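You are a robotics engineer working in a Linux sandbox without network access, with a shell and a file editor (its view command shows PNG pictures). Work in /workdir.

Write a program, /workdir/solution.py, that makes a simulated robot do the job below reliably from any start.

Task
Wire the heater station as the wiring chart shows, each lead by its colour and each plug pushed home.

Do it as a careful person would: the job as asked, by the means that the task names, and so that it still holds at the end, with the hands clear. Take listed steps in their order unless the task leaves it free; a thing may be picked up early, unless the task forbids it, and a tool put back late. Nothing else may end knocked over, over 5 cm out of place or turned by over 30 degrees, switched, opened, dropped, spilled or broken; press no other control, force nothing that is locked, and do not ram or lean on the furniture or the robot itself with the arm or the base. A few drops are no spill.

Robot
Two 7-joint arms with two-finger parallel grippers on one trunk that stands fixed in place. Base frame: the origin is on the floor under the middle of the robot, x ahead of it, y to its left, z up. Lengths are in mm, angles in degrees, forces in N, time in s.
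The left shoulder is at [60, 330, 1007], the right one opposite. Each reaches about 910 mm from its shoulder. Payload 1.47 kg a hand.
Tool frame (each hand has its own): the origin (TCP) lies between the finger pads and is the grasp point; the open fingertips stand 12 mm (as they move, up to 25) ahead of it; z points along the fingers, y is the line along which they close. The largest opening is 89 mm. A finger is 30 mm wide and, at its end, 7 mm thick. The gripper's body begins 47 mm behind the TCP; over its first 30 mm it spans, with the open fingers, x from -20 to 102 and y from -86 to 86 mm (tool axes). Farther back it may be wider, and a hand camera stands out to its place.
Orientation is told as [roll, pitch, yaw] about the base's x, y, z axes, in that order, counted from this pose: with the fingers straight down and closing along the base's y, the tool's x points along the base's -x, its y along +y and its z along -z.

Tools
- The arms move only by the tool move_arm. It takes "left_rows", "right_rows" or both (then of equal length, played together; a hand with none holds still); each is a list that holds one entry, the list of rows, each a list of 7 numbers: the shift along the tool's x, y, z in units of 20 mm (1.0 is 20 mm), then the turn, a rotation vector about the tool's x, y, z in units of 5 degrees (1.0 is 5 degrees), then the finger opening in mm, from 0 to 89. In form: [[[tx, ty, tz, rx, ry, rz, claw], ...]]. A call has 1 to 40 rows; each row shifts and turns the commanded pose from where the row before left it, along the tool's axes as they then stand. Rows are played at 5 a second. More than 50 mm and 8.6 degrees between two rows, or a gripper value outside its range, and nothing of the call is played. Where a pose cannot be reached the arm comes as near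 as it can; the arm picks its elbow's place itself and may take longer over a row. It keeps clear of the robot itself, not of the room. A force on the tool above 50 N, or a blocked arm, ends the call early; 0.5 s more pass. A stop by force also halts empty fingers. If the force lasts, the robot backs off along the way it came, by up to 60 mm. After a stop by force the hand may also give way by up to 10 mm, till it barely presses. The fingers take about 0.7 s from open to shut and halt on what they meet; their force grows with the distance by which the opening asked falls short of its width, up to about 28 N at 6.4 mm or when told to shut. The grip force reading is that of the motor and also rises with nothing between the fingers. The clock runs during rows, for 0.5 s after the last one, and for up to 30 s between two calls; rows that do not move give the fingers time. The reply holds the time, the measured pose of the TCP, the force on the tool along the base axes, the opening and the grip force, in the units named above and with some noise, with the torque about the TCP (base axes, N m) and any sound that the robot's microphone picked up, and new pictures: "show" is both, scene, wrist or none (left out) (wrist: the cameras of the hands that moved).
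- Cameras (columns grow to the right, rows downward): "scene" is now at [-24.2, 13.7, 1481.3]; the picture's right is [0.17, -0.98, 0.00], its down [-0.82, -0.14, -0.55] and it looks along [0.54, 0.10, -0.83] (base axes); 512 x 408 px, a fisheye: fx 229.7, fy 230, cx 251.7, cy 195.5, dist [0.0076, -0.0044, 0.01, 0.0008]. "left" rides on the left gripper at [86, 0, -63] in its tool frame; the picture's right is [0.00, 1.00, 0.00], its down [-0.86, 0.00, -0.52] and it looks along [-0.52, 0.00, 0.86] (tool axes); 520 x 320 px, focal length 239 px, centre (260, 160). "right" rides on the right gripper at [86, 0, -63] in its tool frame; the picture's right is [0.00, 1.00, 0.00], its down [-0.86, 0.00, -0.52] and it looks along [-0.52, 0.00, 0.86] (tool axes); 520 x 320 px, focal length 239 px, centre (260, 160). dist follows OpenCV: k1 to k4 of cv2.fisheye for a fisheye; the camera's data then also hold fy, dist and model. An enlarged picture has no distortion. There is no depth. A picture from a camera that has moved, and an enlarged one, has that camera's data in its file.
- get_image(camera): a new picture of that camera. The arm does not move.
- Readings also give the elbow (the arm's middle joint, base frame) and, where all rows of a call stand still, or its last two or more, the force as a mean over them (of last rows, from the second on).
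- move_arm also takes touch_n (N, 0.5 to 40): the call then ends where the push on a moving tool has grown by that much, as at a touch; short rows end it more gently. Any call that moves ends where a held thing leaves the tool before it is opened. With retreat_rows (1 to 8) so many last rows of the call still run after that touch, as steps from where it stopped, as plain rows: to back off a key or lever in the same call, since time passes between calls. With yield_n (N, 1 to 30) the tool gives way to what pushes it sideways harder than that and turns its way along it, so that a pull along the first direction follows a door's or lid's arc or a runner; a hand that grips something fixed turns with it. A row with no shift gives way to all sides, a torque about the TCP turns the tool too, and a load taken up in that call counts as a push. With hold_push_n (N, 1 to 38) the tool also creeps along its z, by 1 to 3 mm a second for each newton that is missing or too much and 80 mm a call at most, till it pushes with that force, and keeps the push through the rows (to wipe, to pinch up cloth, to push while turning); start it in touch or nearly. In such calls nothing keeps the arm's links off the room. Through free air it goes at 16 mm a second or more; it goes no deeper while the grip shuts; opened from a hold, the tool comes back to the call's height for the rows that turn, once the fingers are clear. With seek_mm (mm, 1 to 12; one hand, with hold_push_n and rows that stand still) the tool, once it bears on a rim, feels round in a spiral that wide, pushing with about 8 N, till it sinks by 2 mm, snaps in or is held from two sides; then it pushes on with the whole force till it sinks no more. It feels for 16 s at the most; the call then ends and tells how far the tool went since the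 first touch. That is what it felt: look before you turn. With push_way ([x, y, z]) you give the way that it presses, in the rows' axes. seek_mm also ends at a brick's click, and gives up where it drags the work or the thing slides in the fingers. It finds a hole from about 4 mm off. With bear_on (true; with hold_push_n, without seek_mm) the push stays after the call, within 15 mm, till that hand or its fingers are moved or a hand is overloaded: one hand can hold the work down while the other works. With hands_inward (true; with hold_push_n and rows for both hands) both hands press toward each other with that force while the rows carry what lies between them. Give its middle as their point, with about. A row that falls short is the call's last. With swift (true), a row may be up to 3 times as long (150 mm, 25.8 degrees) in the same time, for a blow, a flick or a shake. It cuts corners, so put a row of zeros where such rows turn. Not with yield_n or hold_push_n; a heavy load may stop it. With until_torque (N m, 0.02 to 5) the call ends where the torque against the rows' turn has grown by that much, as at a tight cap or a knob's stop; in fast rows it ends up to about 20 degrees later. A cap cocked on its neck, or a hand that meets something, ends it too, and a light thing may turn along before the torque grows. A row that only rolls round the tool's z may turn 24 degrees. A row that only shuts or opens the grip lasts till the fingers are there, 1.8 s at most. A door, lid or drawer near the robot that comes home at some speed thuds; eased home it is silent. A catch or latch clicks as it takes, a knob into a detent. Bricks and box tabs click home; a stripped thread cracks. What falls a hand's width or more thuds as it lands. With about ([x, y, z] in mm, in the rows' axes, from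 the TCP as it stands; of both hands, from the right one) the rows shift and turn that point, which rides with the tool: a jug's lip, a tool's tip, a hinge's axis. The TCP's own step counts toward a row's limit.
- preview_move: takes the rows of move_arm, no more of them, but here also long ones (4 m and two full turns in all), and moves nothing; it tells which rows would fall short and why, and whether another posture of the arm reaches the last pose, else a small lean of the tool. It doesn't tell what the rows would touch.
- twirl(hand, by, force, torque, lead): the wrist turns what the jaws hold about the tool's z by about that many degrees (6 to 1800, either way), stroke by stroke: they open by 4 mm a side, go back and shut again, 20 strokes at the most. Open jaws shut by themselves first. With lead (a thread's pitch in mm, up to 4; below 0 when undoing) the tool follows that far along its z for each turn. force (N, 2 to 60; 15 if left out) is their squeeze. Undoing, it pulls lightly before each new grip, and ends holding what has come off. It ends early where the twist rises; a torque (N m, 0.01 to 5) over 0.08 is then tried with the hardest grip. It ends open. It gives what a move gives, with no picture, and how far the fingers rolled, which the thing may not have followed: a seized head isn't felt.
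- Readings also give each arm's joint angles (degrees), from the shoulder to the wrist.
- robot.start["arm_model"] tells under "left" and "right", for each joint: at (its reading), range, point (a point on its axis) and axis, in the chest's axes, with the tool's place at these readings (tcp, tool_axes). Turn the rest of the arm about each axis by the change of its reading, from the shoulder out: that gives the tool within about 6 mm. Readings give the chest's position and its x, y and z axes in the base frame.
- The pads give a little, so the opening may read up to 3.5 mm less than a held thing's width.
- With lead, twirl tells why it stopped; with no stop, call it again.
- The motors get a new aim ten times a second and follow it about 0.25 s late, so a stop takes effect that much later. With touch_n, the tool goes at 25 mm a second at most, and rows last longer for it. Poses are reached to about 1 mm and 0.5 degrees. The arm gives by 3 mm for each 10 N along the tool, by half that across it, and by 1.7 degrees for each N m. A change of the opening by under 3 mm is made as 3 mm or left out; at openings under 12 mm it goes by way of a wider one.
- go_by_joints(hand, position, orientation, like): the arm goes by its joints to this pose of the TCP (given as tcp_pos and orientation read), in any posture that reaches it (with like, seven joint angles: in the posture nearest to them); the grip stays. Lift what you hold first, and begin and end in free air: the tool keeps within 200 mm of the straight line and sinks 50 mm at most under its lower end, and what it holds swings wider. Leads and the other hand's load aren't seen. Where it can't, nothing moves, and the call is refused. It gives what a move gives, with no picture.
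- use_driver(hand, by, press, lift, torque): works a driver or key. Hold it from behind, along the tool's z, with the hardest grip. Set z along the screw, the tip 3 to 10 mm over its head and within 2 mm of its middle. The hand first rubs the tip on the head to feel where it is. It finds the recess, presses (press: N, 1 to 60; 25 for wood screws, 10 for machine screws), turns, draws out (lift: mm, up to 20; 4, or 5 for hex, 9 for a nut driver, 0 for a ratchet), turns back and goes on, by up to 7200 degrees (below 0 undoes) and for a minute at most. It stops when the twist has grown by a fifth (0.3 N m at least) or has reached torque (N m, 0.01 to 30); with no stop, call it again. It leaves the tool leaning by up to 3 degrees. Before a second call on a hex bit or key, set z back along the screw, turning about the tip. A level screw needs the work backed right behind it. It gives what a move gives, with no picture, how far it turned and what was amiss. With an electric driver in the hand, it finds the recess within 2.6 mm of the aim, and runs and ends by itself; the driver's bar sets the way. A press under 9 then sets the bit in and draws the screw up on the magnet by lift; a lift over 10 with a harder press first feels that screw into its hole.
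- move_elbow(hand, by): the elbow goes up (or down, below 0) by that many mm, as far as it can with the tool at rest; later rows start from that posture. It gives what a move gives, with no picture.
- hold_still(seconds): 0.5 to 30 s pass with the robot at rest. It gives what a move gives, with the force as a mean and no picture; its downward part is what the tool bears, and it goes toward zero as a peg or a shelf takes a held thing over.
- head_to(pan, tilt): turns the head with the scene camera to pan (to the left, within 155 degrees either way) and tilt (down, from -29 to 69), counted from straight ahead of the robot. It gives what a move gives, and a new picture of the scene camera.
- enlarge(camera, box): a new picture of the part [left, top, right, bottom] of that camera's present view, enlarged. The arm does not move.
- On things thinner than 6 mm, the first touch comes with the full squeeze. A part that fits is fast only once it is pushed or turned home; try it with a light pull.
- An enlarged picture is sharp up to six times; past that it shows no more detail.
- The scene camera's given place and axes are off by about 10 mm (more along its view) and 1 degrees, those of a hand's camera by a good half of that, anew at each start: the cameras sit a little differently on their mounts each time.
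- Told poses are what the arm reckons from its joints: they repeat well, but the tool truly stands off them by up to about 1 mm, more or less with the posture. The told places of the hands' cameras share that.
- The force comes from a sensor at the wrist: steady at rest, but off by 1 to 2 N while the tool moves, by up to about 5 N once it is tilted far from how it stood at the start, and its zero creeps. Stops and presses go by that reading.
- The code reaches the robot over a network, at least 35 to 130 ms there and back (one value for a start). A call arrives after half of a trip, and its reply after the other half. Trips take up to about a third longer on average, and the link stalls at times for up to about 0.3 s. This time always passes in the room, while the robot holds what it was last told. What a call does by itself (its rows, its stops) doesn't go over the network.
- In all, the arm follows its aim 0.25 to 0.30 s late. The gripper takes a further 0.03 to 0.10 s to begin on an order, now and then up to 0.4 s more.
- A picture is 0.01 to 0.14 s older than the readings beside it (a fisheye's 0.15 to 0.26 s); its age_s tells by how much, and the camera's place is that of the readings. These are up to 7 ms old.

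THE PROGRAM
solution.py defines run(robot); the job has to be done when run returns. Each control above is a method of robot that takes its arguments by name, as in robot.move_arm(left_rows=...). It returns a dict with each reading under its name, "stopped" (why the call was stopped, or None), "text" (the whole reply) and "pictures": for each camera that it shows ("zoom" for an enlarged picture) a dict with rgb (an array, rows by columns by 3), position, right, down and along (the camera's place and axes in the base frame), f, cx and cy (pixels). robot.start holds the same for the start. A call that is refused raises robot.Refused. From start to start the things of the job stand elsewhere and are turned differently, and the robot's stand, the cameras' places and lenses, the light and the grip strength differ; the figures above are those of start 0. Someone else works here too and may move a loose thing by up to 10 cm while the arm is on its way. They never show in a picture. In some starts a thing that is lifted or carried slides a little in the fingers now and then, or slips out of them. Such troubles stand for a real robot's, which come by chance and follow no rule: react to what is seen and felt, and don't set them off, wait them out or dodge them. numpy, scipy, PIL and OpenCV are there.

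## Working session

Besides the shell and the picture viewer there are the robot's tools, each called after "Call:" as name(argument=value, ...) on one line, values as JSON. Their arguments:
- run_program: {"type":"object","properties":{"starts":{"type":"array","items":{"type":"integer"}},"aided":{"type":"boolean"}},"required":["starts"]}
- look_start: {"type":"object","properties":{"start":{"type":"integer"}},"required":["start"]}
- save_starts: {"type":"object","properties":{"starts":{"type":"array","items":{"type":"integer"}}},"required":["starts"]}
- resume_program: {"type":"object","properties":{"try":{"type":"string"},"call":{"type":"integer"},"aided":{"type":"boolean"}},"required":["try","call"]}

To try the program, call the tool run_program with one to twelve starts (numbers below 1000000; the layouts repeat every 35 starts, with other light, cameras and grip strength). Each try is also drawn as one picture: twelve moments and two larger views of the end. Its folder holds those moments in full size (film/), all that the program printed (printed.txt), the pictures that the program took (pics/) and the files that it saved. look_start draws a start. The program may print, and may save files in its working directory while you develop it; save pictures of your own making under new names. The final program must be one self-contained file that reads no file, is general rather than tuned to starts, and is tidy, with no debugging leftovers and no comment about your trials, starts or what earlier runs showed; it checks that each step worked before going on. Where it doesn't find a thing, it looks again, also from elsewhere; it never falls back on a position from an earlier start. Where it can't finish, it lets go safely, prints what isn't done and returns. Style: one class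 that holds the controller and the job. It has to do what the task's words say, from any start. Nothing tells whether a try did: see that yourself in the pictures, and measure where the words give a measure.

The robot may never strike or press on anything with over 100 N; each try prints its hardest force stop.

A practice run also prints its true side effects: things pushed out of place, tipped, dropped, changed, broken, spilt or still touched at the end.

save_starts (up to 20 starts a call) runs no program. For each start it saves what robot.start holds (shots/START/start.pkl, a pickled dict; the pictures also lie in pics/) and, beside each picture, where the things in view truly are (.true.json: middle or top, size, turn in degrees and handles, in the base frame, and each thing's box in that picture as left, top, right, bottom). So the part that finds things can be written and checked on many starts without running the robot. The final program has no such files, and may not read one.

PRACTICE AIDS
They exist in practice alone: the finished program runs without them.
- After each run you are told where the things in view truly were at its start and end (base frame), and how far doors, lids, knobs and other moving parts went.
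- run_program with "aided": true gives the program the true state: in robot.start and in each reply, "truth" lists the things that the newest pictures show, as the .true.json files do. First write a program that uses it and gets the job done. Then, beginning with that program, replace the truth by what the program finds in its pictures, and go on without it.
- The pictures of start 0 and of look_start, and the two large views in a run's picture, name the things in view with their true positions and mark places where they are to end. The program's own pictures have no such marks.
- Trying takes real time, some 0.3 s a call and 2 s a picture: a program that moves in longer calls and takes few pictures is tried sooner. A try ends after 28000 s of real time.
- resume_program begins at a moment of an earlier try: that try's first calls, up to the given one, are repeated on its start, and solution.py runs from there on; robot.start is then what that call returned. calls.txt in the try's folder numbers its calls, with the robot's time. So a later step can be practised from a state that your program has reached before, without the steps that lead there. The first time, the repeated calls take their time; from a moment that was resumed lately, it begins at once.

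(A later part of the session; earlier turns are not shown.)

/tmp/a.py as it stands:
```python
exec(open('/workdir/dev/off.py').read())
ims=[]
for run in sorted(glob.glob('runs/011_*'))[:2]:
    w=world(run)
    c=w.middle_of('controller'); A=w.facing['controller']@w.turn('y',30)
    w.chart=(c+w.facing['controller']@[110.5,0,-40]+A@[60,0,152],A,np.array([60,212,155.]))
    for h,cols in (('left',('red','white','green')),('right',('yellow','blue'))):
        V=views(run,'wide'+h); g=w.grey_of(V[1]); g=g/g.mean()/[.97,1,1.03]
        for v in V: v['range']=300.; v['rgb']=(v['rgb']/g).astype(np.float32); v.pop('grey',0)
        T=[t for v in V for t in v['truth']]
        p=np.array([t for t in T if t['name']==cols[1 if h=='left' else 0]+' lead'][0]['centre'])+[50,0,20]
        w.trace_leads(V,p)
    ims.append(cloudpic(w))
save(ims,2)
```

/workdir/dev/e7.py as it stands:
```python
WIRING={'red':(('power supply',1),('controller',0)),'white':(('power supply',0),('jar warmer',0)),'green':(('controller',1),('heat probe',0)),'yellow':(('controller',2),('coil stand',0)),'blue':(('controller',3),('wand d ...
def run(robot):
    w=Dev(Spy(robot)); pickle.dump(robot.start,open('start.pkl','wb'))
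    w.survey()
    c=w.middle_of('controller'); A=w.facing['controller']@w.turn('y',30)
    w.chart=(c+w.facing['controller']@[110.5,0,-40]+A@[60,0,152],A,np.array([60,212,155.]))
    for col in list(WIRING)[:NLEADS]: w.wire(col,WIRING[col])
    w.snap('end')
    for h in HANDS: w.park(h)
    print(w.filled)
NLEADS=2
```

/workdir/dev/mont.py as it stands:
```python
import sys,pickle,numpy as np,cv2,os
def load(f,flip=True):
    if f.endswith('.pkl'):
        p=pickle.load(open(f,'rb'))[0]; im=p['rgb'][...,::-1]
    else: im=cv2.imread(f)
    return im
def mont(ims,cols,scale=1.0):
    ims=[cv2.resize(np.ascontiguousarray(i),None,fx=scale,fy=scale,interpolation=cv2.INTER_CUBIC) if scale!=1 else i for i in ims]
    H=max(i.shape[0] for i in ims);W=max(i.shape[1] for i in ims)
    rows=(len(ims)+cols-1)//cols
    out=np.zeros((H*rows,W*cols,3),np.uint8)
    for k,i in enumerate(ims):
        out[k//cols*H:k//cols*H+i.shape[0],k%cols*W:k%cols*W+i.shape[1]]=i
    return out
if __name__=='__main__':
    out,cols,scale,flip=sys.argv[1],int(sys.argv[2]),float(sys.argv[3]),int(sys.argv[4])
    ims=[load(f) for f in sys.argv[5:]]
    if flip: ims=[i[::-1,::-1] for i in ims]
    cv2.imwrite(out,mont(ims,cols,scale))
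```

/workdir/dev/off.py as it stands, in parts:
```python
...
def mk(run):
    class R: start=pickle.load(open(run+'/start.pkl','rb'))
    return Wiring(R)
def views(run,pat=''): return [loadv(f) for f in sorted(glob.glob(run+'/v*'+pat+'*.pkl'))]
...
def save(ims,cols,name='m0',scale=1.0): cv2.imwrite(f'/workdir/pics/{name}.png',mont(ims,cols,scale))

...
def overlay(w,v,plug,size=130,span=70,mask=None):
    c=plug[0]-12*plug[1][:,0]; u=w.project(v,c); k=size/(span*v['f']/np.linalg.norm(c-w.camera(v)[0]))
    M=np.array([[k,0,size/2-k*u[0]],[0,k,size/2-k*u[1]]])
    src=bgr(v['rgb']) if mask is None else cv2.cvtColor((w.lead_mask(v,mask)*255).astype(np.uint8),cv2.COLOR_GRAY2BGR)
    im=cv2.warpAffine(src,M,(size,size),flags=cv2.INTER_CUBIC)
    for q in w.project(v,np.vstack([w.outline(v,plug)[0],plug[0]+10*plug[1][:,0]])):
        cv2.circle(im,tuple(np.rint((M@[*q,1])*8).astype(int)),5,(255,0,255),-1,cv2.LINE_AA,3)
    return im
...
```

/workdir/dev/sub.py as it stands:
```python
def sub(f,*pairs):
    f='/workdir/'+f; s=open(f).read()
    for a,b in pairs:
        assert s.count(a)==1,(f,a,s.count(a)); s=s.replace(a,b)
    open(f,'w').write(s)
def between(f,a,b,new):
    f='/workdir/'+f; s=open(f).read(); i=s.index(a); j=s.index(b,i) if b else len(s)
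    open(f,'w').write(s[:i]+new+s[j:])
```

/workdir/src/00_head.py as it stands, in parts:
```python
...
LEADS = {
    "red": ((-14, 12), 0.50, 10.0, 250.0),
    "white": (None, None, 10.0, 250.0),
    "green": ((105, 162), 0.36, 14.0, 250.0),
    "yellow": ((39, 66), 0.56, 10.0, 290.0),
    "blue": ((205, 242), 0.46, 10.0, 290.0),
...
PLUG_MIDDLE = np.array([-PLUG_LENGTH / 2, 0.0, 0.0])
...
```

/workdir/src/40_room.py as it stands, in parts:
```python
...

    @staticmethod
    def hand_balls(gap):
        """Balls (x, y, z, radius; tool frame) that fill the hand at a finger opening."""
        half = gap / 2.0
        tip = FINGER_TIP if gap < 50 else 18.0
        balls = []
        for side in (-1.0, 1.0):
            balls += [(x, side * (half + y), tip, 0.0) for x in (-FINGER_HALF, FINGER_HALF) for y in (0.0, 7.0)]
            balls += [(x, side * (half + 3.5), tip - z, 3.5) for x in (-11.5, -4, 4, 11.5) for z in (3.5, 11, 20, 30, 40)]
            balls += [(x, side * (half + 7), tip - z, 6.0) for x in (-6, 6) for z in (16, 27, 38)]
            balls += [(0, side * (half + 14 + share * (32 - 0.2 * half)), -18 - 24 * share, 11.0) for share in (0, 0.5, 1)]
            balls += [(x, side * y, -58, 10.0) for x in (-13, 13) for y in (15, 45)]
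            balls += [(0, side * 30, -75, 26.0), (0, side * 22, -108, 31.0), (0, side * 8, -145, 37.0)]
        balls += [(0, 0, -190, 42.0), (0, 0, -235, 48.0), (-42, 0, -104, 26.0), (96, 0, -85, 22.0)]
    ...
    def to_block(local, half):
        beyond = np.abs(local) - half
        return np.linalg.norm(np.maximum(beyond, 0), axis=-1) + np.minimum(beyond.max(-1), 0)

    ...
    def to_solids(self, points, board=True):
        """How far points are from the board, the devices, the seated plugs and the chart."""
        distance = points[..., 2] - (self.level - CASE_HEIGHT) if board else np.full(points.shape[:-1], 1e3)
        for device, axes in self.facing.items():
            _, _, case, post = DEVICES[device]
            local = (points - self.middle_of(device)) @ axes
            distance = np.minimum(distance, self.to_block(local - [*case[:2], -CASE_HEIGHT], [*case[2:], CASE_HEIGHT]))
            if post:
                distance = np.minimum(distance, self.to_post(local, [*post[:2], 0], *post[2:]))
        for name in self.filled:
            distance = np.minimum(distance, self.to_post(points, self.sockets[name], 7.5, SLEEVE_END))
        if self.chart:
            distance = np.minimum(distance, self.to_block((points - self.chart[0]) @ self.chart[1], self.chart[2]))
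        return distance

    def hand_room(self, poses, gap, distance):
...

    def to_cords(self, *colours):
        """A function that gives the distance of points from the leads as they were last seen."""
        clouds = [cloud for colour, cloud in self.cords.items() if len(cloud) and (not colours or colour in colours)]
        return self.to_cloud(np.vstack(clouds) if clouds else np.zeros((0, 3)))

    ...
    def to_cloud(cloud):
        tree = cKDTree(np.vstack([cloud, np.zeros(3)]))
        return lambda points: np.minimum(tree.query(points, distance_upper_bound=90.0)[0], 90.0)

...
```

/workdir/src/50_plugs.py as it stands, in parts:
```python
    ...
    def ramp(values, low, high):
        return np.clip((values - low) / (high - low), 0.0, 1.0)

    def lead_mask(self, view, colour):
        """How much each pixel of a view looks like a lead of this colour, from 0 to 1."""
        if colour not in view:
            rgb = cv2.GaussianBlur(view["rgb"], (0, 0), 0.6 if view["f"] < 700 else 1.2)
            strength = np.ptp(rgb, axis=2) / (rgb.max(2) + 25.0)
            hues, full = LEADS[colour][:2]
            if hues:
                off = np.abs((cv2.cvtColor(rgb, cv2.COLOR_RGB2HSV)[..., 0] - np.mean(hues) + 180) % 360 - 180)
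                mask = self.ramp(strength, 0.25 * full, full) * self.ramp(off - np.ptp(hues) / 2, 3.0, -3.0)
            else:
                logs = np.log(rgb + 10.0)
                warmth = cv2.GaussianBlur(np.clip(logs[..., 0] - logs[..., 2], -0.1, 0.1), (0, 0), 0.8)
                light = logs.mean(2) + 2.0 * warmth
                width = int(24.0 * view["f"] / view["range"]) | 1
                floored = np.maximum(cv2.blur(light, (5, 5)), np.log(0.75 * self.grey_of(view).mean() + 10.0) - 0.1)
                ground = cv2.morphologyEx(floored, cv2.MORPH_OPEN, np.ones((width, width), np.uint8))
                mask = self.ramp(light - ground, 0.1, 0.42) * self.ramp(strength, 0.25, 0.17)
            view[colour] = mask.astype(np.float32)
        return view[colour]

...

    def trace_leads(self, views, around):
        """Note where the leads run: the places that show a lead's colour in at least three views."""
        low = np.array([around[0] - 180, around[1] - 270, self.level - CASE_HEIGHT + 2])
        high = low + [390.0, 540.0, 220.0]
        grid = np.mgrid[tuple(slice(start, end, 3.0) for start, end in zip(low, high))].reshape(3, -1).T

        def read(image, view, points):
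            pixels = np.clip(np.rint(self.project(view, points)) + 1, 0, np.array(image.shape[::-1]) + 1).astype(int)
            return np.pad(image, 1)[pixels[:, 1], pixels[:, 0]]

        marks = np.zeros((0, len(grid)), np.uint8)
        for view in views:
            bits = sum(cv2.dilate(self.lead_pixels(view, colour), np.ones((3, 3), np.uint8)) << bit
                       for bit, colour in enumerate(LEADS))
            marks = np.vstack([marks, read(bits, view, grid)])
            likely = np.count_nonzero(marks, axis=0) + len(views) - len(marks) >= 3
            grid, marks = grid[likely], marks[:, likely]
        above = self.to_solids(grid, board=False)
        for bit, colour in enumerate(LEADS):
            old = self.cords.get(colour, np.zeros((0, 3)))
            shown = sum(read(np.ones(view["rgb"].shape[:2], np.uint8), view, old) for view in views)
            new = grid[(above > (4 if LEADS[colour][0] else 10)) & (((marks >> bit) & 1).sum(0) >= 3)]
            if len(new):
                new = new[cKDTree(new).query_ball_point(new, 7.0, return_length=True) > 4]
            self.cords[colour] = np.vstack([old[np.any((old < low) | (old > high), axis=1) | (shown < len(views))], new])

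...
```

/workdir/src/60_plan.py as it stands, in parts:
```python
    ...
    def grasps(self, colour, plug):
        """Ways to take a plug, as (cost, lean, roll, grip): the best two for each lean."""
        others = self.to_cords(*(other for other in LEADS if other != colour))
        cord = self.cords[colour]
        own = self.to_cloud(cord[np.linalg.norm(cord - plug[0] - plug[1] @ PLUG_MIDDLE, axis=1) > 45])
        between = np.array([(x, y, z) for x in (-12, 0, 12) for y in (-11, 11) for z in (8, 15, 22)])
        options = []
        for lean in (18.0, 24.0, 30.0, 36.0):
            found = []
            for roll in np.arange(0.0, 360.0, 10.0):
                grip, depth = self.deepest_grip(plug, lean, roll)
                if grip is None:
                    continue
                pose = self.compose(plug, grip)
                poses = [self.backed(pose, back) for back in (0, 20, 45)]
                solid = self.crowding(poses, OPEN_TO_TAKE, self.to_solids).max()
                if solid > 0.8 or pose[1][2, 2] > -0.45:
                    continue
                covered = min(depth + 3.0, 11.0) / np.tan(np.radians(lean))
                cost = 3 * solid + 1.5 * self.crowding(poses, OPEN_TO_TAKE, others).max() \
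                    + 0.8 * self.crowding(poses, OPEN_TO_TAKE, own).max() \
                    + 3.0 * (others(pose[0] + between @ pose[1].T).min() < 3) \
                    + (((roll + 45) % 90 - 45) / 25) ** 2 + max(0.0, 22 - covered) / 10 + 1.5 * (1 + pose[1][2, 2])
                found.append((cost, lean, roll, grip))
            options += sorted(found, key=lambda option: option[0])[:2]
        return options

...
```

View /workdir/pics/m0.png

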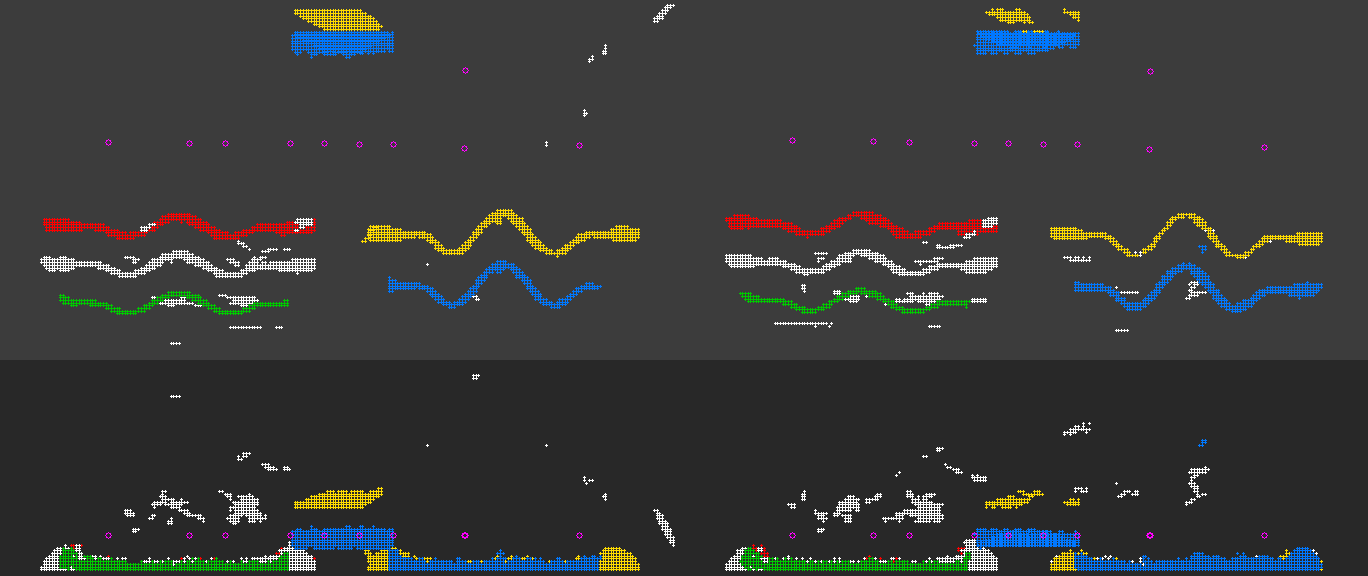

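```bash
cd /workdir && python3 - <<'E'
import sys; sys.path.insert(0,'/workdir/dev')
from sub import *
sub('src/50_plugs.py',('self.ramp(strength, 0.25, 0.17)','self.ramp(cv2.dilate(strength, np.ones((3, 3))), 0.27, 0.19)'),
('''        above = self.to_solids(grid, board=False)
''','''        above = np.minimum(self.to_solids(grid, board=False), self.to_chart(grid) - 25)
'''),
('''            if len(new):
                new = new[cKDTree(new).query_ball_point(new, 7.0, return_length=True) > 4]
''','''            new = self.long_pieces(new) if len(new) else new
'''),
('''    def trace_leads''','''    @staticmethod
    def long_pieces(cloud):
        """The points of a cloud that hang together over a good length, or make up most of it."""
        cells = ((cloud - cloud.min(0)) // 6).astype(int)
        filled = np.zeros(cells.max(0) + 1, bool)
        filled[tuple(cells.T)] = True
        labels = ndimage.label(filled, np.ones((3, 3, 3)))[0]
        lengths = [6 * np.linalg.norm([span.stop - span.start for span in box]) for box in ndimage.find_objects(labels)]
        piece = labels[tuple(cells.T)] - 1
        sizes = np.bincount(piece)
        return cloud[((np.array(lengths) > 75) & (sizes > 60) | (sizes > 0.25 * max(sizes.max(), 400)))[piece]]

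    def trace_leads'''))
sub('src/40_room.py',('''        if self.chart:
            distance = np.minimum(distance, self.to_block((points - self.chart[0]) @ self.chart[1], self.chart[2]))
        return distance
''','''        return np.minimum(distance, self.to_chart(points)) if self.chart else distance

    def to_chart(self, points):
        return self.to_block((points - self.chart[0]) @ self.chart[1], self.chart[2])
'''))
sub('src/60_plan.py',('''            for roll in np.arange(0.0, 360.0, 10.0):
                grip, depth''','''            for roll in np.degrees(np.arctan2(-plug[1][2, 1], plug[1][2, 2])) + np.arange(-60.0, 61.0, 7.5):
                grip, depth'''),
('''        others = self.to_cords(*(other for other in LEADS if other != colour))
        cord = self.cords[colour]
        own = self.to_cloud(cord[np.linalg.norm(cord - plug[0] - plug[1] @ PLUG_MIDDLE, axis=1) > 45])
''','''        centre, cord = plug[0] + plug[1] @ PLUG_MIDDLE, self.cords[colour]
        others = self.to_cords(but=colour)
        own = self.to_cloud(cord[np.linalg.norm(cord - centre, axis=1) > 45])
'''))
s=open('/workdir/src/60_plan.py').read().replace('self.to_cords(*(other for other in LEADS if other != colour))','self.to_cords(but=colour)'); open('/workdir/src/60_plan.py','w').write(s)
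between('src/40_room.py','    def to_cords','    @staticmethod\n    def to_cloud','''    def to_cords(self, but=None):
        """A function that gives the distance of points from the leads as they were last seen."""
        return self.to_cloud(np.vstack([np.zeros((0, 3))] + [cloud for colour, cloud in self.cords.items() if colour != but]))

''')
E
python3 /tmp/a.py; dev/mk.sh dev/e7.py
```

```text
(no output)
```

Call:
run_program(starts=[0,9], aided=true)

```text
start 0: the program ran to its end; ended at 553 s after 238 calls; force stops 0; side effects: none; picture: runs/012_start0/film.png
truly, at the start (base frame, mm): red lead middle [576.0, 127.0, 754.0]; red plug middle [577.0, 264.0, 757.0], turned 43.0 degrees; red plug middle [577.0, -10.0, 757.0], turned 135.0 degrees; white lead middle [533.0, 127.0, 754.0]; white plug middle [534.0, 264.0, 757.0], turned 43.0 degrees; white plug middle [534.0, -10.0, 757.0], turned 135.0 degrees; green lead middle [490.0, 127.0, 754.0]; green plug middle [491.0, 266.0, 757.0], turned 60.0 degrees; green plug middle [491.0, -12.0, 757.0], turned 118.0 degrees; yellow lead middle [567.0, -233.0, 754.0]; yellow plug middle [570.0, -96.0, 757.0], turned 24.0 degrees; yellow plug middle [570.0, -370.0, 757.0], turned 150.0 degrees; blue lead middle [509.0, -233.0, 754.0]; blue plug middle [512.0, -96.0, 757.0], turned 24.0 degrees; blue plug middle [512.0, -370.0, 757.0], turned 150.0 degrees; jar warmer middle [697.0, 222.0, 773.0], turned -90.0 degrees
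truly, at the end (base frame, mm): red lead middle [674.0, 42.0, 879.0]; red plug middle [669.0, 4.0, 803.0], turned -159.0 degrees; red plug middle [667.0, 77.0, 803.0], turned 23.0 degrees; white lead middle [654.0, 122.0, 827.0]; white plug middle [669.0, 207.0, 803.0], turned 150.0 degrees; white plug middle [582.0, 60.0, 765.0], turned 34.0 degrees; green lead middle [490.0, 127.0, 754.0]; green plug middle [491.0, 266.0, 757.0], turned 33.0 degrees; green plug middle [491.0, -12.0, 757.0], turned 163.0 degrees; yellow lead middle [567.0, -233.0, 754.0]; yellow plug middle [570.0, -96.0, 757.0], turned -14.0 degrees; yellow plug middle [570.0, -370.0, 757.0], turned 23.0 degrees; blue lead middle [509.0, -233.0, 754.0]; blue plug middle [512.0, -96.0, 757.0], turned -14.0 degrees; blue plug middle [512.0, -370.0, 757.0], turned 26.0 degrees; wand dock middle [697.0, -333.0, 808.0], turned -90.0 degrees
{('power supply', 1): 'red', ('controller', 0): 'red', ('jar warmer', 0): 'white'}

start 9: the program ran to its end; ended at 612 s after 258 calls; force stops 0; side effects: none; picture: runs/012_start9/film.png
truly, at the start (base frame, mm): red lead middle [577.0, 297.0, 754.0]; red plug middle [575.0, 434.0, 757.0], turned 44.0 degrees; red plug middle [582.0, 160.0, 757.0], turned 136.0 degrees; white lead middle [534.0, 296.0, 754.0]; white plug middle [532.0, 433.0, 757.0], turned 44.0 degrees; white plug middle [539.0, 159.0, 757.0], turned 136.0 degrees; green lead middle [491.0, 295.0, 754.0]; green plug middle [489.0, 434.0, 757.0], turned 61.0 degrees; green plug middle [496.0, 156.0, 757.0], turned 120.0 degrees; yellow lead middle [577.0, -63.0, 754.0]; yellow plug middle [577.0, 74.0, 757.0], turned 25.0 degrees; yellow plug middle [583.0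, -200.0, 757.0], turned 151.0 degrees; blue lead middle [519.0, -64.0, 754.0]; blue plug middle [519.0, 72.0, 757.0], turned 25.0 degrees; blue plug middle [525.0, -201.0, 757.0], turned 151.0 degrees; coil stand middle [667.0, -46.0, 796.0], turned -89.0 degrees
truly, at the end (base frame, mm): red lead middle [672.0, 213.0, 880.0]; red plug middle [670.0, 176.0, 803.0], turned -169.0 degrees; red plug middle [672.0, 249.0, 803.0], turned 21.0 degrees; white lead middle [659.0, 294.0, 824.0]; white plug middle [667.0, 379.0, 803.0], turned 160.0 degrees; white plug middle [592.0, 210.0, 762.0], turned 28.0 degrees; green lead middle [491.0, 295.0, 754.0]; green plug middle [496.0, 156.0, 757.0], turned 140.0 degrees; yellow lead middle [577.0, -63.0, 754.0]; yellow plug middle [577.0, 74.0, 757.0], turned 6.0 degrees; blue lead middle [519.0, -64.0, 754.0]; blue plug middle [519.0, 72.0, 757.0], turned 7.0 degrees; jar warmer middle [695.0, 394.0, 773.0], turned -89.0 degrees
{('power supply', 1): 'red', ('controller', 0): 'red', ('jar warmer', 0): 'white'}
```

```bash
cd /workdir; cut -c1-330 runs/012_start0/log.txt
```

```text
[c22 v12 t57 r74] survey True 790.6 {'left': array([ 1.3, -1.8, -2.4, -0.5, -0.3,  0.1]), 'right': array([ 5.2, -5.7,  6.5, -0.3,  0.2,  0.2])} {'left': array([101., 100.,  99.], dtype=float32), 'right': array([101., 100.,  99.], dtype=float32)}
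[c22 v12 t57 r74] === plug_in red [('power supply', 1), ('controller', 0)] None [558.7  39.9 765.6]
[c31 v16 t74 r96] found ['0.87', '0.88'] ['c[576.7 261.8 756.1] yaw 89 pitch 0.5 roll -4 ERR [-0.3 -1.1 -0.9] tilt 89/90', 'c[576.8  -8.8 757.3] yaw -88 pitch 1.2 roll 19 ERR [-0.1  0.2  0.3] tilt 89/90'] {'r': 1405, 'w': 1328, 'g': 1272, 'y': 818, 'b': 619}
[c38 v19 t89 r116] closer c[576.8  -9.2 756.7] yaw -90 pitch -0.5 roll -1 ERR [-0.2 -0.2 -0.3] tilt 89/90 0.84
[c42 v19 t102 r131] take {'cost': 1.14, 'hand': 'left', 'lean': 18.0, 'roll': 1.15, 'socket': ('power supply', 1), 'heading': 20.0} c[576.8  -9.2 756.7] yaw -90 pitch -0.5 roll -1
[c43 v20 t102 r132]   pre-grasp 0.90 c[576.3  -9.4 756.5] yaw -90 pitch 0.1 roll -0  ERR [-0.7 -0.5 -0.5] tilt 90/90
[c46 v20 t108 r139]   taken p[-16.1  -0.   30.5] lean 17.9 skew 0.0 roll 0 gap 13.2
[c48 v21 t110 r145]   held 0.76 p[-15.8  -0.5  30.4] lean 21.4 skew 1.8 roll -3 gap 13.2  ERR [-0.6 -0.9 -1.1] tilt 86/90
[c55 v24 t124 r185]   socket True [0.6 0.7 0. ]
[c56 v25 t124 r186]   held 0.83 p[-16.7  -0.2  29.6] lean 19.9 skew 0.2 roll -1 gap 13.2  ERR [ 0.   0.2 -0.7] tilt 2/1
       58 heard: snap
[c58 v25 t134 r209]   PUSH True h -0.1 heard: snap F [-4.0, 2.1, 11.5]  TRUTH [([598.0, 243.0, 764.0], 58), ([670.0, 77.0, 803.0], 2)]
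[c61 v25 t145 r220] === plug_in red [('controller', 0)] ('power supply', 1) [614.1 194.7 765.6]
[c70 v29 t165 r244] found ['0.87'] ['c[598.4 242.2 763.7] yaw 146 pitch 31.9 roll -17 ERR [-0.3 -0.3 -0.8] tilt 58/58'] {'r': 1788, 'w': 1741, 'g': 1541, 'y': 818, 'b': 619}
[c76 v32 t181 r265] closer c[598.3 242.3 763.6] yaw 146 pitch 33.9 roll -13 ERR [-0.5 -0.2 -1. ] tilt 56/58 0.89
[c80 v32 t191 r275] take {'cost': 0.35, 'hand': 'left', 'lean': 18.0, 'roll': 5.65, 'socket': ('controller', 0), 'heading': 20.0} c[598.3 242.3 763.6] yaw 146 pitch 33.9 roll -13
[c81 v33 t191 r276]   pre-grasp 0.91 c[598.3 242.8 763.5] yaw 146 pitch 34.1 roll -10  ERR [-0.5  0.3 -1.1] tilt 56/58
[c84 v33 t197 r284]   taken p[-18.4   0.   23.8] lean 17.9 skew 0.0 roll 0 gap 13.2
[c86 v34 t200 r294]   held 0.77 p[-18.2   1.1  23.8] lean 19.5 skew 1.4 roll -4 gap 13.2  ERR [-0.4 -0.3 -0.6] tilt 54/58
[c93 v37 t218 r352]   socket True [0.5 0.3 0. ]
[c94 v38 t218 r353]   held 0.77 p[-18.2   0.   22.8] lean 18.5 skew 0.3 roll -1 gap 12.8  ERR [-0.3 -0.3 -0.2] tilt 1/2
       96 heard: snap
[c96 v38 t228 r379]   PUSH True h 0.8 heard: snap F [-2.5, 2.4, 10.2]  TRUTH [([670.0, 4.0, 803.0], 2), ([669.0, 77.0, 803.0], 1)]
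[c98 v38 t232 r385]     move stop heldred {'step': 10, 'touch_n': 6} left 59.1 F [-0.7, 0.3, 1.3] stopped in row 2 (left hand): the force on the tool changed by as much as was asked; the c
[c99 v38 t238 r392] === plug_in white [('power supply', 0), ('jar warmer', 0)] None [573.1  77.7 765.6]
[c108 v41 t259 r421] found ['0.60', '0.57'] ['c[535.2  -9.  758.6] yaw -86 pitch -5.4 roll 32 ERR [ 1.3 -0.   1.7] tilt 85/90', 'c[534.1 262.3 759.9] yaw -96 pitch -21.5 roll 43 ERR [-0.  -2.7  3.3] tilt 68/90'] {'r': 269, 'w': 925, 'g': 974, 'y': 605, 'b': 551}
[c115 v44 t272 r441] closer c[533.5  -9.1 757.2] yaw -90 pitch 0.8 roll -2 ERR [-0.5 -0.2  0.2] tilt 89/90 0.71
[c119 v44 t285 r458] take {'cost': 2.98, 'hand': 'left', 'lean': 18.0, 'roll': 2.21, 'socket': ('power supply', 0), 'heading': 20.0} c[533.5  -9.1 757.2] yaw -90 pitch 0.8 roll -2
[c120 v45 t285 r459]   pre-grasp 0.87 c[533.1  -9.3 757.2] yaw -90 pitch 1.1 roll -0  ERR [-0.9 -0.4  0.2] tilt 89/90
[c123 v45 t291 r470]   taken p[-16.2   0.   29.5] lean 18.0 skew -0.0 roll 0 gap 13.2
[c125 v46 t293 r482]   held 0.25 p[-16.5   0.2  29.1] lean 17.5 skew -1.1 roll 7 gap 13.2  ERR [ 0.7 -0.3  0.5] tilt 89/90
[c132 v49 t308 r539]   socket True [0.7 0.7 0. ]
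[c133 v50 t308 r540]   held 0.34 p[-17.1   0.1  28.5] lean 15.1 skew 0.0 roll 1 gap 13.2  ERR [-0.5 -0.4 -1.3] tilt 3/2
[c135 v50 t317 r567]     move stop heldwhite {'step': 1.0, 'touch_n': 17} left 12.4 F [-1.2, 0.8, 0.0] stopped in row 19 (left hand): the force on the tool changed by as much as was asked; the 
[c135 v50 t317 r567]   PUSH False h 4.0  F [-1.2, 0.8, 0.0]  TRUTH [([554.0, 263.0, 762.0], 63), ([668.0, 117.0, 807.0], 2)]
[c139 v50 t340 r612] === plug_in white [('power supply', 0), ('jar warmer', 0)] None [573.1  77.7 765.6]
[c148 v54 t354 r628] found ['0.70', '0.68'] ['c[546.2 251.9 761. ] yaw 75 pitch 30.6 roll -1 ERR [-0.5 -0.2  3.4] tilt 59/90', 'c[534.5 -12.7 758.2] yaw -99 pitch 4.5 roll 9 ERR [ 0.3 -0.8 -0.9] tilt 86/84'] {'r': 564, 'w': 1746, 'g': 1239, 'y': 777, 'b': 784}
[c154 v57 t376 r648] closer c[546.8 252.2 756.5] yaw 76 pitch -0.2 roll 0 ERR [ 0.   0.2 -0.5] tilt 90/90 0.69
[c158 v57 t388 r659] take {'cost': 0.36, 'hand': 'left', 'lean': 18.0, 'roll': -0.42, 'socket': ('jar warmer', 0), 'heading': -30.0} c[546.8 252.2 756.5] yaw 76 pitch -0.2 roll 0
[c159 v58 t388 r660]   pre-grasp 0.91 c[546.8 252.1 756.4] yaw 76 pitch 0.5 roll -0  ERR [ 0.   0.1 -0.7] tilt 89/90
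[c162 v58 t394 r666]   taken p[-16.8   0.   29.8] lean 17.9 skew 0.0 roll 0 gap 13.2
[c164 v59 t396 r675]   held 0.12 p[-17.7   0.1  28.9] lean 20.2 skew -0.0 roll 2 gap 13.2  ERR [-0.1  0.1  0.1] tilt 87/90
[c171 v62 t410 r724]   socket True [0.9 0.1 0. ]
[c172 v63 t410 r725]   held 0.22 p[-16.8  -0.1  29.9] lean 17.8 skew 0.1 roll -2 gap 12.8  ERR [ 1.3 -0.7  0.3] tilt 0/1
       174 heard: snap
[c174 v63 t420 r755]     move stop heldwhite {'step': 1.0, 'touch_n': 17} left 9.1 F [2.6, 2.1, 0.7] stopped in row 23 (left hand): the force on the tool changed by as much as was asked; the 
[c174 v63 t420 r755]   PUSH True h 1.3 heard: snap F [2.6, 2.1, 0.7]  TRUTH [([668.0, 207.0, 803.0], 0), ([582.0, 58.0, 766.0], 55)]
[c177 v63 t431 r766] === plug_in white [('power supply', 0)] ('jar warmer', 0) [602.9  94.3 765.6]
[c186 v67 t445 r784] found ['0.87'] ['c[582.   57.5 766.2] yaw 163 pitch 38.3 roll 44 ERR [ 0.2 -0.3 -0.5] tilt 52/55'] {'r': 693, 'w': 1117, 'g': 1484, 'y': 876, 'b': 1184}
[c192 v70 t456 r796] closer c[582.   57.3 765.5] yaw 162 pitch 36.8 roll -43 ERR [ 0.2 -0.4 -1.1] tilt 53/55 0.82
[c195 v70 t461 r802] take {'cost': 0.38, 'hand': 'left', 'lean': 18.0, 'roll': -84.71, 'socket': ('power supply', 0), 'heading': 10.0} c[582.   57.3 765.5] yaw 162 pitch 36.8 roll -43
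[c196 v71 t461 r803]   pre-grasp 0.87 c[581.8  58.2 765.8] yaw 161 pitch 37.4 roll -44  ERR [-0.   0.4 -0.9] tilt 53/55
[c199 v71 t467 r811]   taken p[-16.7   0.   29.6] lean 18.0 skew -0.0 roll 0 gap 13.2
[c201 v72 t469 r819]   held 0.02 p[-16.1  -0.1  30.4] lean 17.3 skew 0.1 roll 2 gap 13.2  ERR [ 0.4  1.3 -0.6] tilt 53/55
[c208 v75 t482 r862]   socket True [-2.3  0.1  0. ]
[c209 v76 t482 r863]   held 0.33 p[-17.1  -0.   29. ] lean 13.8 skew 0.0 roll 1 gap 13.2  ERR [ 0.3  0.  -1.7] tilt 4/3
[c211 v76 t490 r890]     move stop heldwhite {'step': 1.0, 'touch_n': 17} left 11.4 F [-2.1, 1.1, 0.8] stopped in row 20 (left hand): the force on the tool changed by as much as was asked; the 
[c211 v76 t490 r890]   PUSH False h 4.1  F [-2.1, 1.1, 0.8]  TRUTH [([669.0, 207.0, 803.0], 0), ([666.0, 117.0, 808.0], 2)]
[c215 v76 t510 r936] === plug_in white [('power supply', 0)] ('jar warmer', 0) [602.9  94.3 765.6]
[c224 v80 t524 r956] found ['0.86'] ['c[582.8  59.2 765.8] yaw 174 pitch 38.9 roll -26 ERR [-0.  -0.8  0.2] tilt 51/52'] {'r': 730, 'w': 1100, 'g': 1741, 'y': 952, 'b': 1577}
[c230 v83 t534 r969] closer c[582.4  59.1 765.5] yaw 174 pitch 37.8 roll -27 ERR [-0.4 -0.8 -0.1] tilt 52/52 0.84
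[c233 v83 t539 r974] take {'cost': 1.19, 'hand': 'left', 'lean': 18.0, 'roll': -10.73, 'socket': ('power supply', 0), 'heading': 10.0} c[582.4  59.1 765.5] yaw 174 pitch 37.8 roll -27
[c234 v84 t539 r975]   pre-grasp 0.72 c[582.5  59.8 765.7] yaw 172 pitch 36.8 roll -36  ERR [-0.4 -0.1  0.1] tilt 53/52
[c234 v84 t539 r975]   taken None gap 30.4
```

View /workdir/runs/012_start0/film.png

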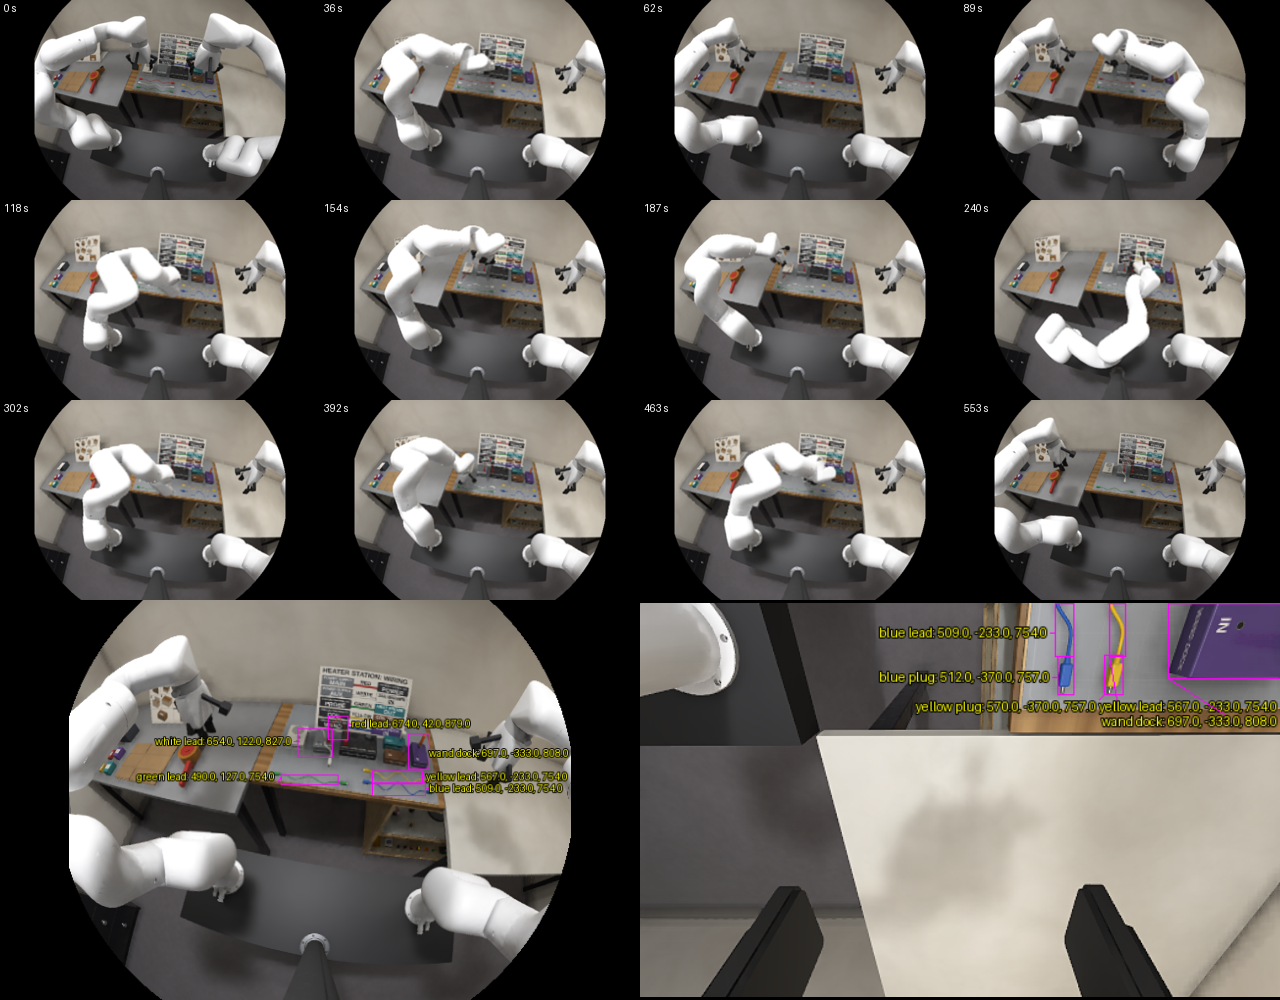

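```bash
cd /workdir && cat >> dev/off.py <<'E'
def wat(run,call=10**6):
    w=mk(run); f=[f for f in sorted(glob.glob(run+'/w[0-9]*.pkl')) if int(os.path.basename(f)[1:4])<=call][-1]; w.__dict__.update(pickle.load(open(f,'rb'))); return w
def fitof(v): return pickle.load(open(os.path.dirname(v['file'])+'/f'+os.path.basename(v['file'])[1:4]+'.pkl','rb'))
E
cat > /tmp/a.py <<'E'
exec(open('/workdir/dev/off.py').read())
ims=[]
for run in ('runs/012_start0',):
    w=wat(run)
    V=views(run,'held')
    for m in (0,1):
      for v in V[1:2]+V[2:]:
        p0,(p,sc),col=fitof(v); v['range']=100.
        im=overlay(w,v,p,170,36,col if m else None); cv2.putText(im,os.path.basename(v['file'])[:4]+' %.2f'%sc,(2,12),0,.4,(0,255,0)); ims.append(im)
for run in ('runs/012_start9',):
    w=wat(run)
    V=views(run,'held')
    for v in V[1:10]:
        p0,(p,sc),col=fitof(v); v['range']=100.
        im=overlay(w,v,p,170,36); cv2.putText(im,os.path.basename(v['file'])[:4]+' %.2f'%sc,(2,12),0,.4,(0,255,0)); ims.append(im)
save(ims,9)
E
python3 /tmp/a.py; grep -E "===|take |held|PUSH|stop|socket|REF|prev|travel" runs/012_start9/log.txt | cut -c1-190; head -c 1200 runs/012_start0/calls.txt
```

```text
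[c22 v12 t60 r76] === plug_in red [('power supply', 1), ('controller', 0)] None [561.  212.4 766.4]
[c40 v19 t104 r133] take {'cost': 0.97, 'hand': 'left', 'lean': 18.0, 'roll': -0.46, 'socket': ('power supply', 1), 'heading': 20.0} c[580.7 160.8 757.1] yaw -88 pitch -0.3 roll 0
[c46 v21 t112 r146]   held 0.78 p[-15.4  -0.5  30.4] lean 20.2 skew 0.5 roll -3 gap 13.2  ERR [-0.6  0.5 -0.9] tilt 88/90
[c53 v24 t127 r186]   socket True [ 1.  -0.3  0. ]
[c54 v25 t127 r187]   held 0.84 p[-16.6   0.6  29.3] lean 18.6 skew -0.3 roll 1 gap 12.7  ERR [-0.4 -1.  -0.4] tilt 1/1
[c56 v25 t136 r210]   PUSH True h -0.5 heard: snap F [-2.8, 1.3, 11.6]  TRUTH [([596.0, 415.0, 764.0], 58), ([672.0, 250.0, 803.0], 1)]
[c59 v25 t148 r221] === plug_in red [('controller', 0)] ('power supply', 1) [613.5 365.  766.4]
[c78 v32 t195 r275] take {'cost': 0.36, 'hand': 'left', 'lean': 18.0, 'roll': 4.75, 'socket': ('controller', 0), 'heading': 20.0} c[595.9 414.1 763.8] yaw 148 pitch 33.4 roll -12
[c84 v34 t203 r295]   held 0.75 p[-18.    1.   23.2] lean 19.2 skew -0.3 roll 0 gap 13.2  ERR [-0.4 -0.6  0. ] tilt 56/58
[c91 v37 t222 r354]   socket True [ 1.  -0.4  0. ]
[c92 v38 t222 r355]   held 0.80 p[-18.3   0.4  21.4] lean 16.4 skew -0.3 roll -3 gap 12.7  ERR [-1.3 -0.9  0.3] tilt 2/5
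[c94 v38 t230 r377]     move stop heldred {'step': 1.0, 'touch_n': 17} left 12.5 F [0.9, 0.4, 1.9] stopped in row 20 (left hand): the force on the tool changed by as much as was asked; the 
[c94 v38 t230 r377]   PUSH False h 4.9  F [0.9, 0.4, 1.9]  TRUTH [([674.0, 177.0, 807.0], 3), ([672.0, 249.0, 803.0], 0)]
[c95 v38 t232 r381]     move stop heldred {'step': 15, 'turn_step': 4, 'touch_n': 7} left 250.5 F [-3.6, 1.5, 6.7] stopped in row 1 (left hand): the force on the tool changed by as much as w
[c98 v38 t243 r411] === plug_in red [('controller', 0)] ('power supply', 1) [613.5 365.  766.4]
[c117 v45 t287 r492] take {'cost': 0.48, 'hand': 'left', 'lean': 24.0, 'roll': -0.23, 'socket': ('controller', 0), 'heading': 10.0} c[537.5 198.7 770.9] yaw -139 pitch 66.3 roll -30
[c123 v47 t295 r508]   held 0.81 p[-17.6   0.1  26.5] lean 23.9 skew -0.5 roll 8 gap 12.7  ERR [-0.6 -0.1 -1.5] tilt 24/24
[c130 v50 t307 r554]   socket True [-2.9 -0.3  0. ]
[c131 v51 t307 r555]   held 0.81 p[-17.9   0.4  25.4] lean 23.5 skew -0.4 roll -1 gap 12.7  ERR [-0.8 -0.4 -0.3] tilt 1/1
[c133 v51 t316 r580]     move stop heldred {'step': 1.0, 'touch_n': 17} left 6.6 F [2.0, 0.0, -3.2] stopped in row 22 (left hand): the force on the tool changed by as much as was asked; the 
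[c133 v51 t316 r580]   PUSH True h -0.6 heard: snap F [2.0, 0.0, -3.2]  TRUTH [([671.0, 176.0, 803.0], 1), ([672.0, 249.0, 803.0], 0)]
[c136 v51 t328 r591] === plug_in white [('power supply', 0), ('jar warmer', 0)] None [572.5 233.4 766.4]
[c154 v58 t370 r638] take {'cost': 0.41, 'hand': 'left', 'lean': 18.0, 'roll': 0.45, 'socket': ('jar warmer', 0), 'heading': -20.0} c[531.1 431.9 757.3] yaw 92 pitch 0.5 roll -0
[c160 v60 t378 r651]   held 0.16 p[-16.5   0.1  28.5] lean 17.9 skew 0.2 roll 2 gap 13.2  ERR [ 0.4 -0.5  1.3] tilt 89/90
[c167 v63 t392 r696]   socket True [0.7 0.4 0. ]
[c168 v64 t392 r697]   held 0.35 p[-16.4   0.4  28.1] lean 14.8 skew -0.3 roll -6 gap 13.2  ERR [-0.9 -0.2  0.5] tilt 3/2
[c170 v64 t401 r723]     move stop heldwhite {'step': 1.0, 'touch_n': 17} left 12.0 F [-0.6, 1.7, 2.1] stopped in row 19 (left hand): the force on the tool changed by as much as was asked; t
[c170 v64 t401 r723]   PUSH False h 5.0  F [-0.6, 1.7, 2.1]  TRUTH [([668.0, 380.0, 807.0], 2), ([580.0, 214.0, 763.0], 62)]
[c174 v64 t422 r765] === plug_in white [('power supply', 0), ('jar warmer', 0)] None [572.5 233.4 766.4]
[c192 v71 t463 r814] take {'cost': 1.0, 'hand': 'left', 'lean': 18.0, 'roll': 0.09, 'socket': ('jar warmer', 0), 'heading': -20.0} c[530.5 434.  758.6] yaw 102 pitch 6.7 roll -0
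[c198 v73 t471 r829]   held 0.24 p[-17.1   0.5  26.7] lean 15.7 skew 0.9 roll 16 gap 12.7  ERR [ 0.6 -0.5 -1. ] tilt 85/83
[c205 v76 t485 r873]   socket True [-1.1 -0.7  0. ]
[c206 v77 t485 r874]   held 0.26 p[-17.7   0.4  25.1] lean 15.9 skew -0.4 roll -2 gap 12.7  ERR [-1.2  0.1  0.6] tilt 2/1
[c208 v77 t494 r906]     move stop heldwhite {'step': 1.0, 'touch_n': 17} left 8.8 F [1.8, 0.5, 1.4] stopped in row 23 (left hand): the force on the tool changed by as much as was asked; the
[c208 v77 t494 r906]   PUSH True h 0.7 heard: snap F [1.8, 0.5, 1.4]  TRUTH [([667.0, 379.0, 803.0], 1), ([592.0, 210.0, 762.0], 63)]
[c211 v77 t505 r916] === plug_in white [('power supply', 0)] ('jar warmer', 0) [611.1 259.8 766.4]
[c230 v84 t548 r965] take {'cost': 2.38, 'hand': 'left', 'lean': 18.0, 'roll': 36.29, 'socket': ('power supply', 0), 'heading': 0.0} c[591.4 209.7 763.5] yaw -152 pitch 26.7 roll -6
[c234 v85 t557 r972] === plug_in white [('power supply', 0)] ('jar warmer', 0) [611.1 259.8 766.4]
[c253 v92 t600 r1026] take {'cost': 2.37, 'hand': 'left', 'lean': 18.0, 'roll': 36.4, 'socket': ('power supply', 0), 'heading': 0.0} c[591.5 209.9 763.3] yaw -152 pitch 26.6 roll -6
1 1.6 s go_by_joints
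2 1.7 s enlarge
3 3.9 s enlarge
4 6.3 s enlarge
5 15.0 s go_by_joints
6 15.1 s enlarge
7 17.3 s enlarge
8 19.7 s enlarge
9 27.6 s go_by_joints
10 29.9 s go_by_joints
11 30.0 s enlarge
12 36.1 s go_by_joints
13 36.1 s enlarge
14 39.2 s go_by_joints
15 39.3 s enlarge
16 45.8 s go_by_joints
17 47.5 s go_by_joints
18 47.6 s enlarge
19 53.2 s go_by_joints
20 53.3 s enlarge
21 56.6 s go_by_joints
22 56.7 s enlarge
23 62.5 s go_by_joints
24 65.0 s go_by_joints
25 65.0 s get_image
26 67.5 s go_by_joints
27 67.6 s get_image
28 71.4 s go_by_joints
29 71.5 s get_image
30 73.5 s go_by_joints
31 73.5 s get_image
32 79.9 s go_by_joints
33 82.6 s go_by_joints
34 82.7 s enlarge
35 84.8 s go_by_joints
36 84.8 s enlarge
37 88.6 s go_by_joints
38 88.7 s enlarge
39 95.1 s go_by_joints
40 96.9 s move_arm
41 101.7 s go_by_joints
42 101.8 s preview_move
43 101.9 s enlarge
44 103.4 s move_arm
45 105.8 s move_arm
46 107.7 s move_arm
47 109.9 s move_arm
48 109.9 s enlarge
49 118.1 s move_arm
50 118.9 s move_arm
51 119.0 s enlarge
52 121.2 s move_arm
53 121.3 s enlarge
54 124.2 s move_arm
55 124.2 s enlarge
56 124.5 s enlarge
57 128.8 s move_arm
58 133.8 s move_arm
59 135.9 s move_arm
60
```

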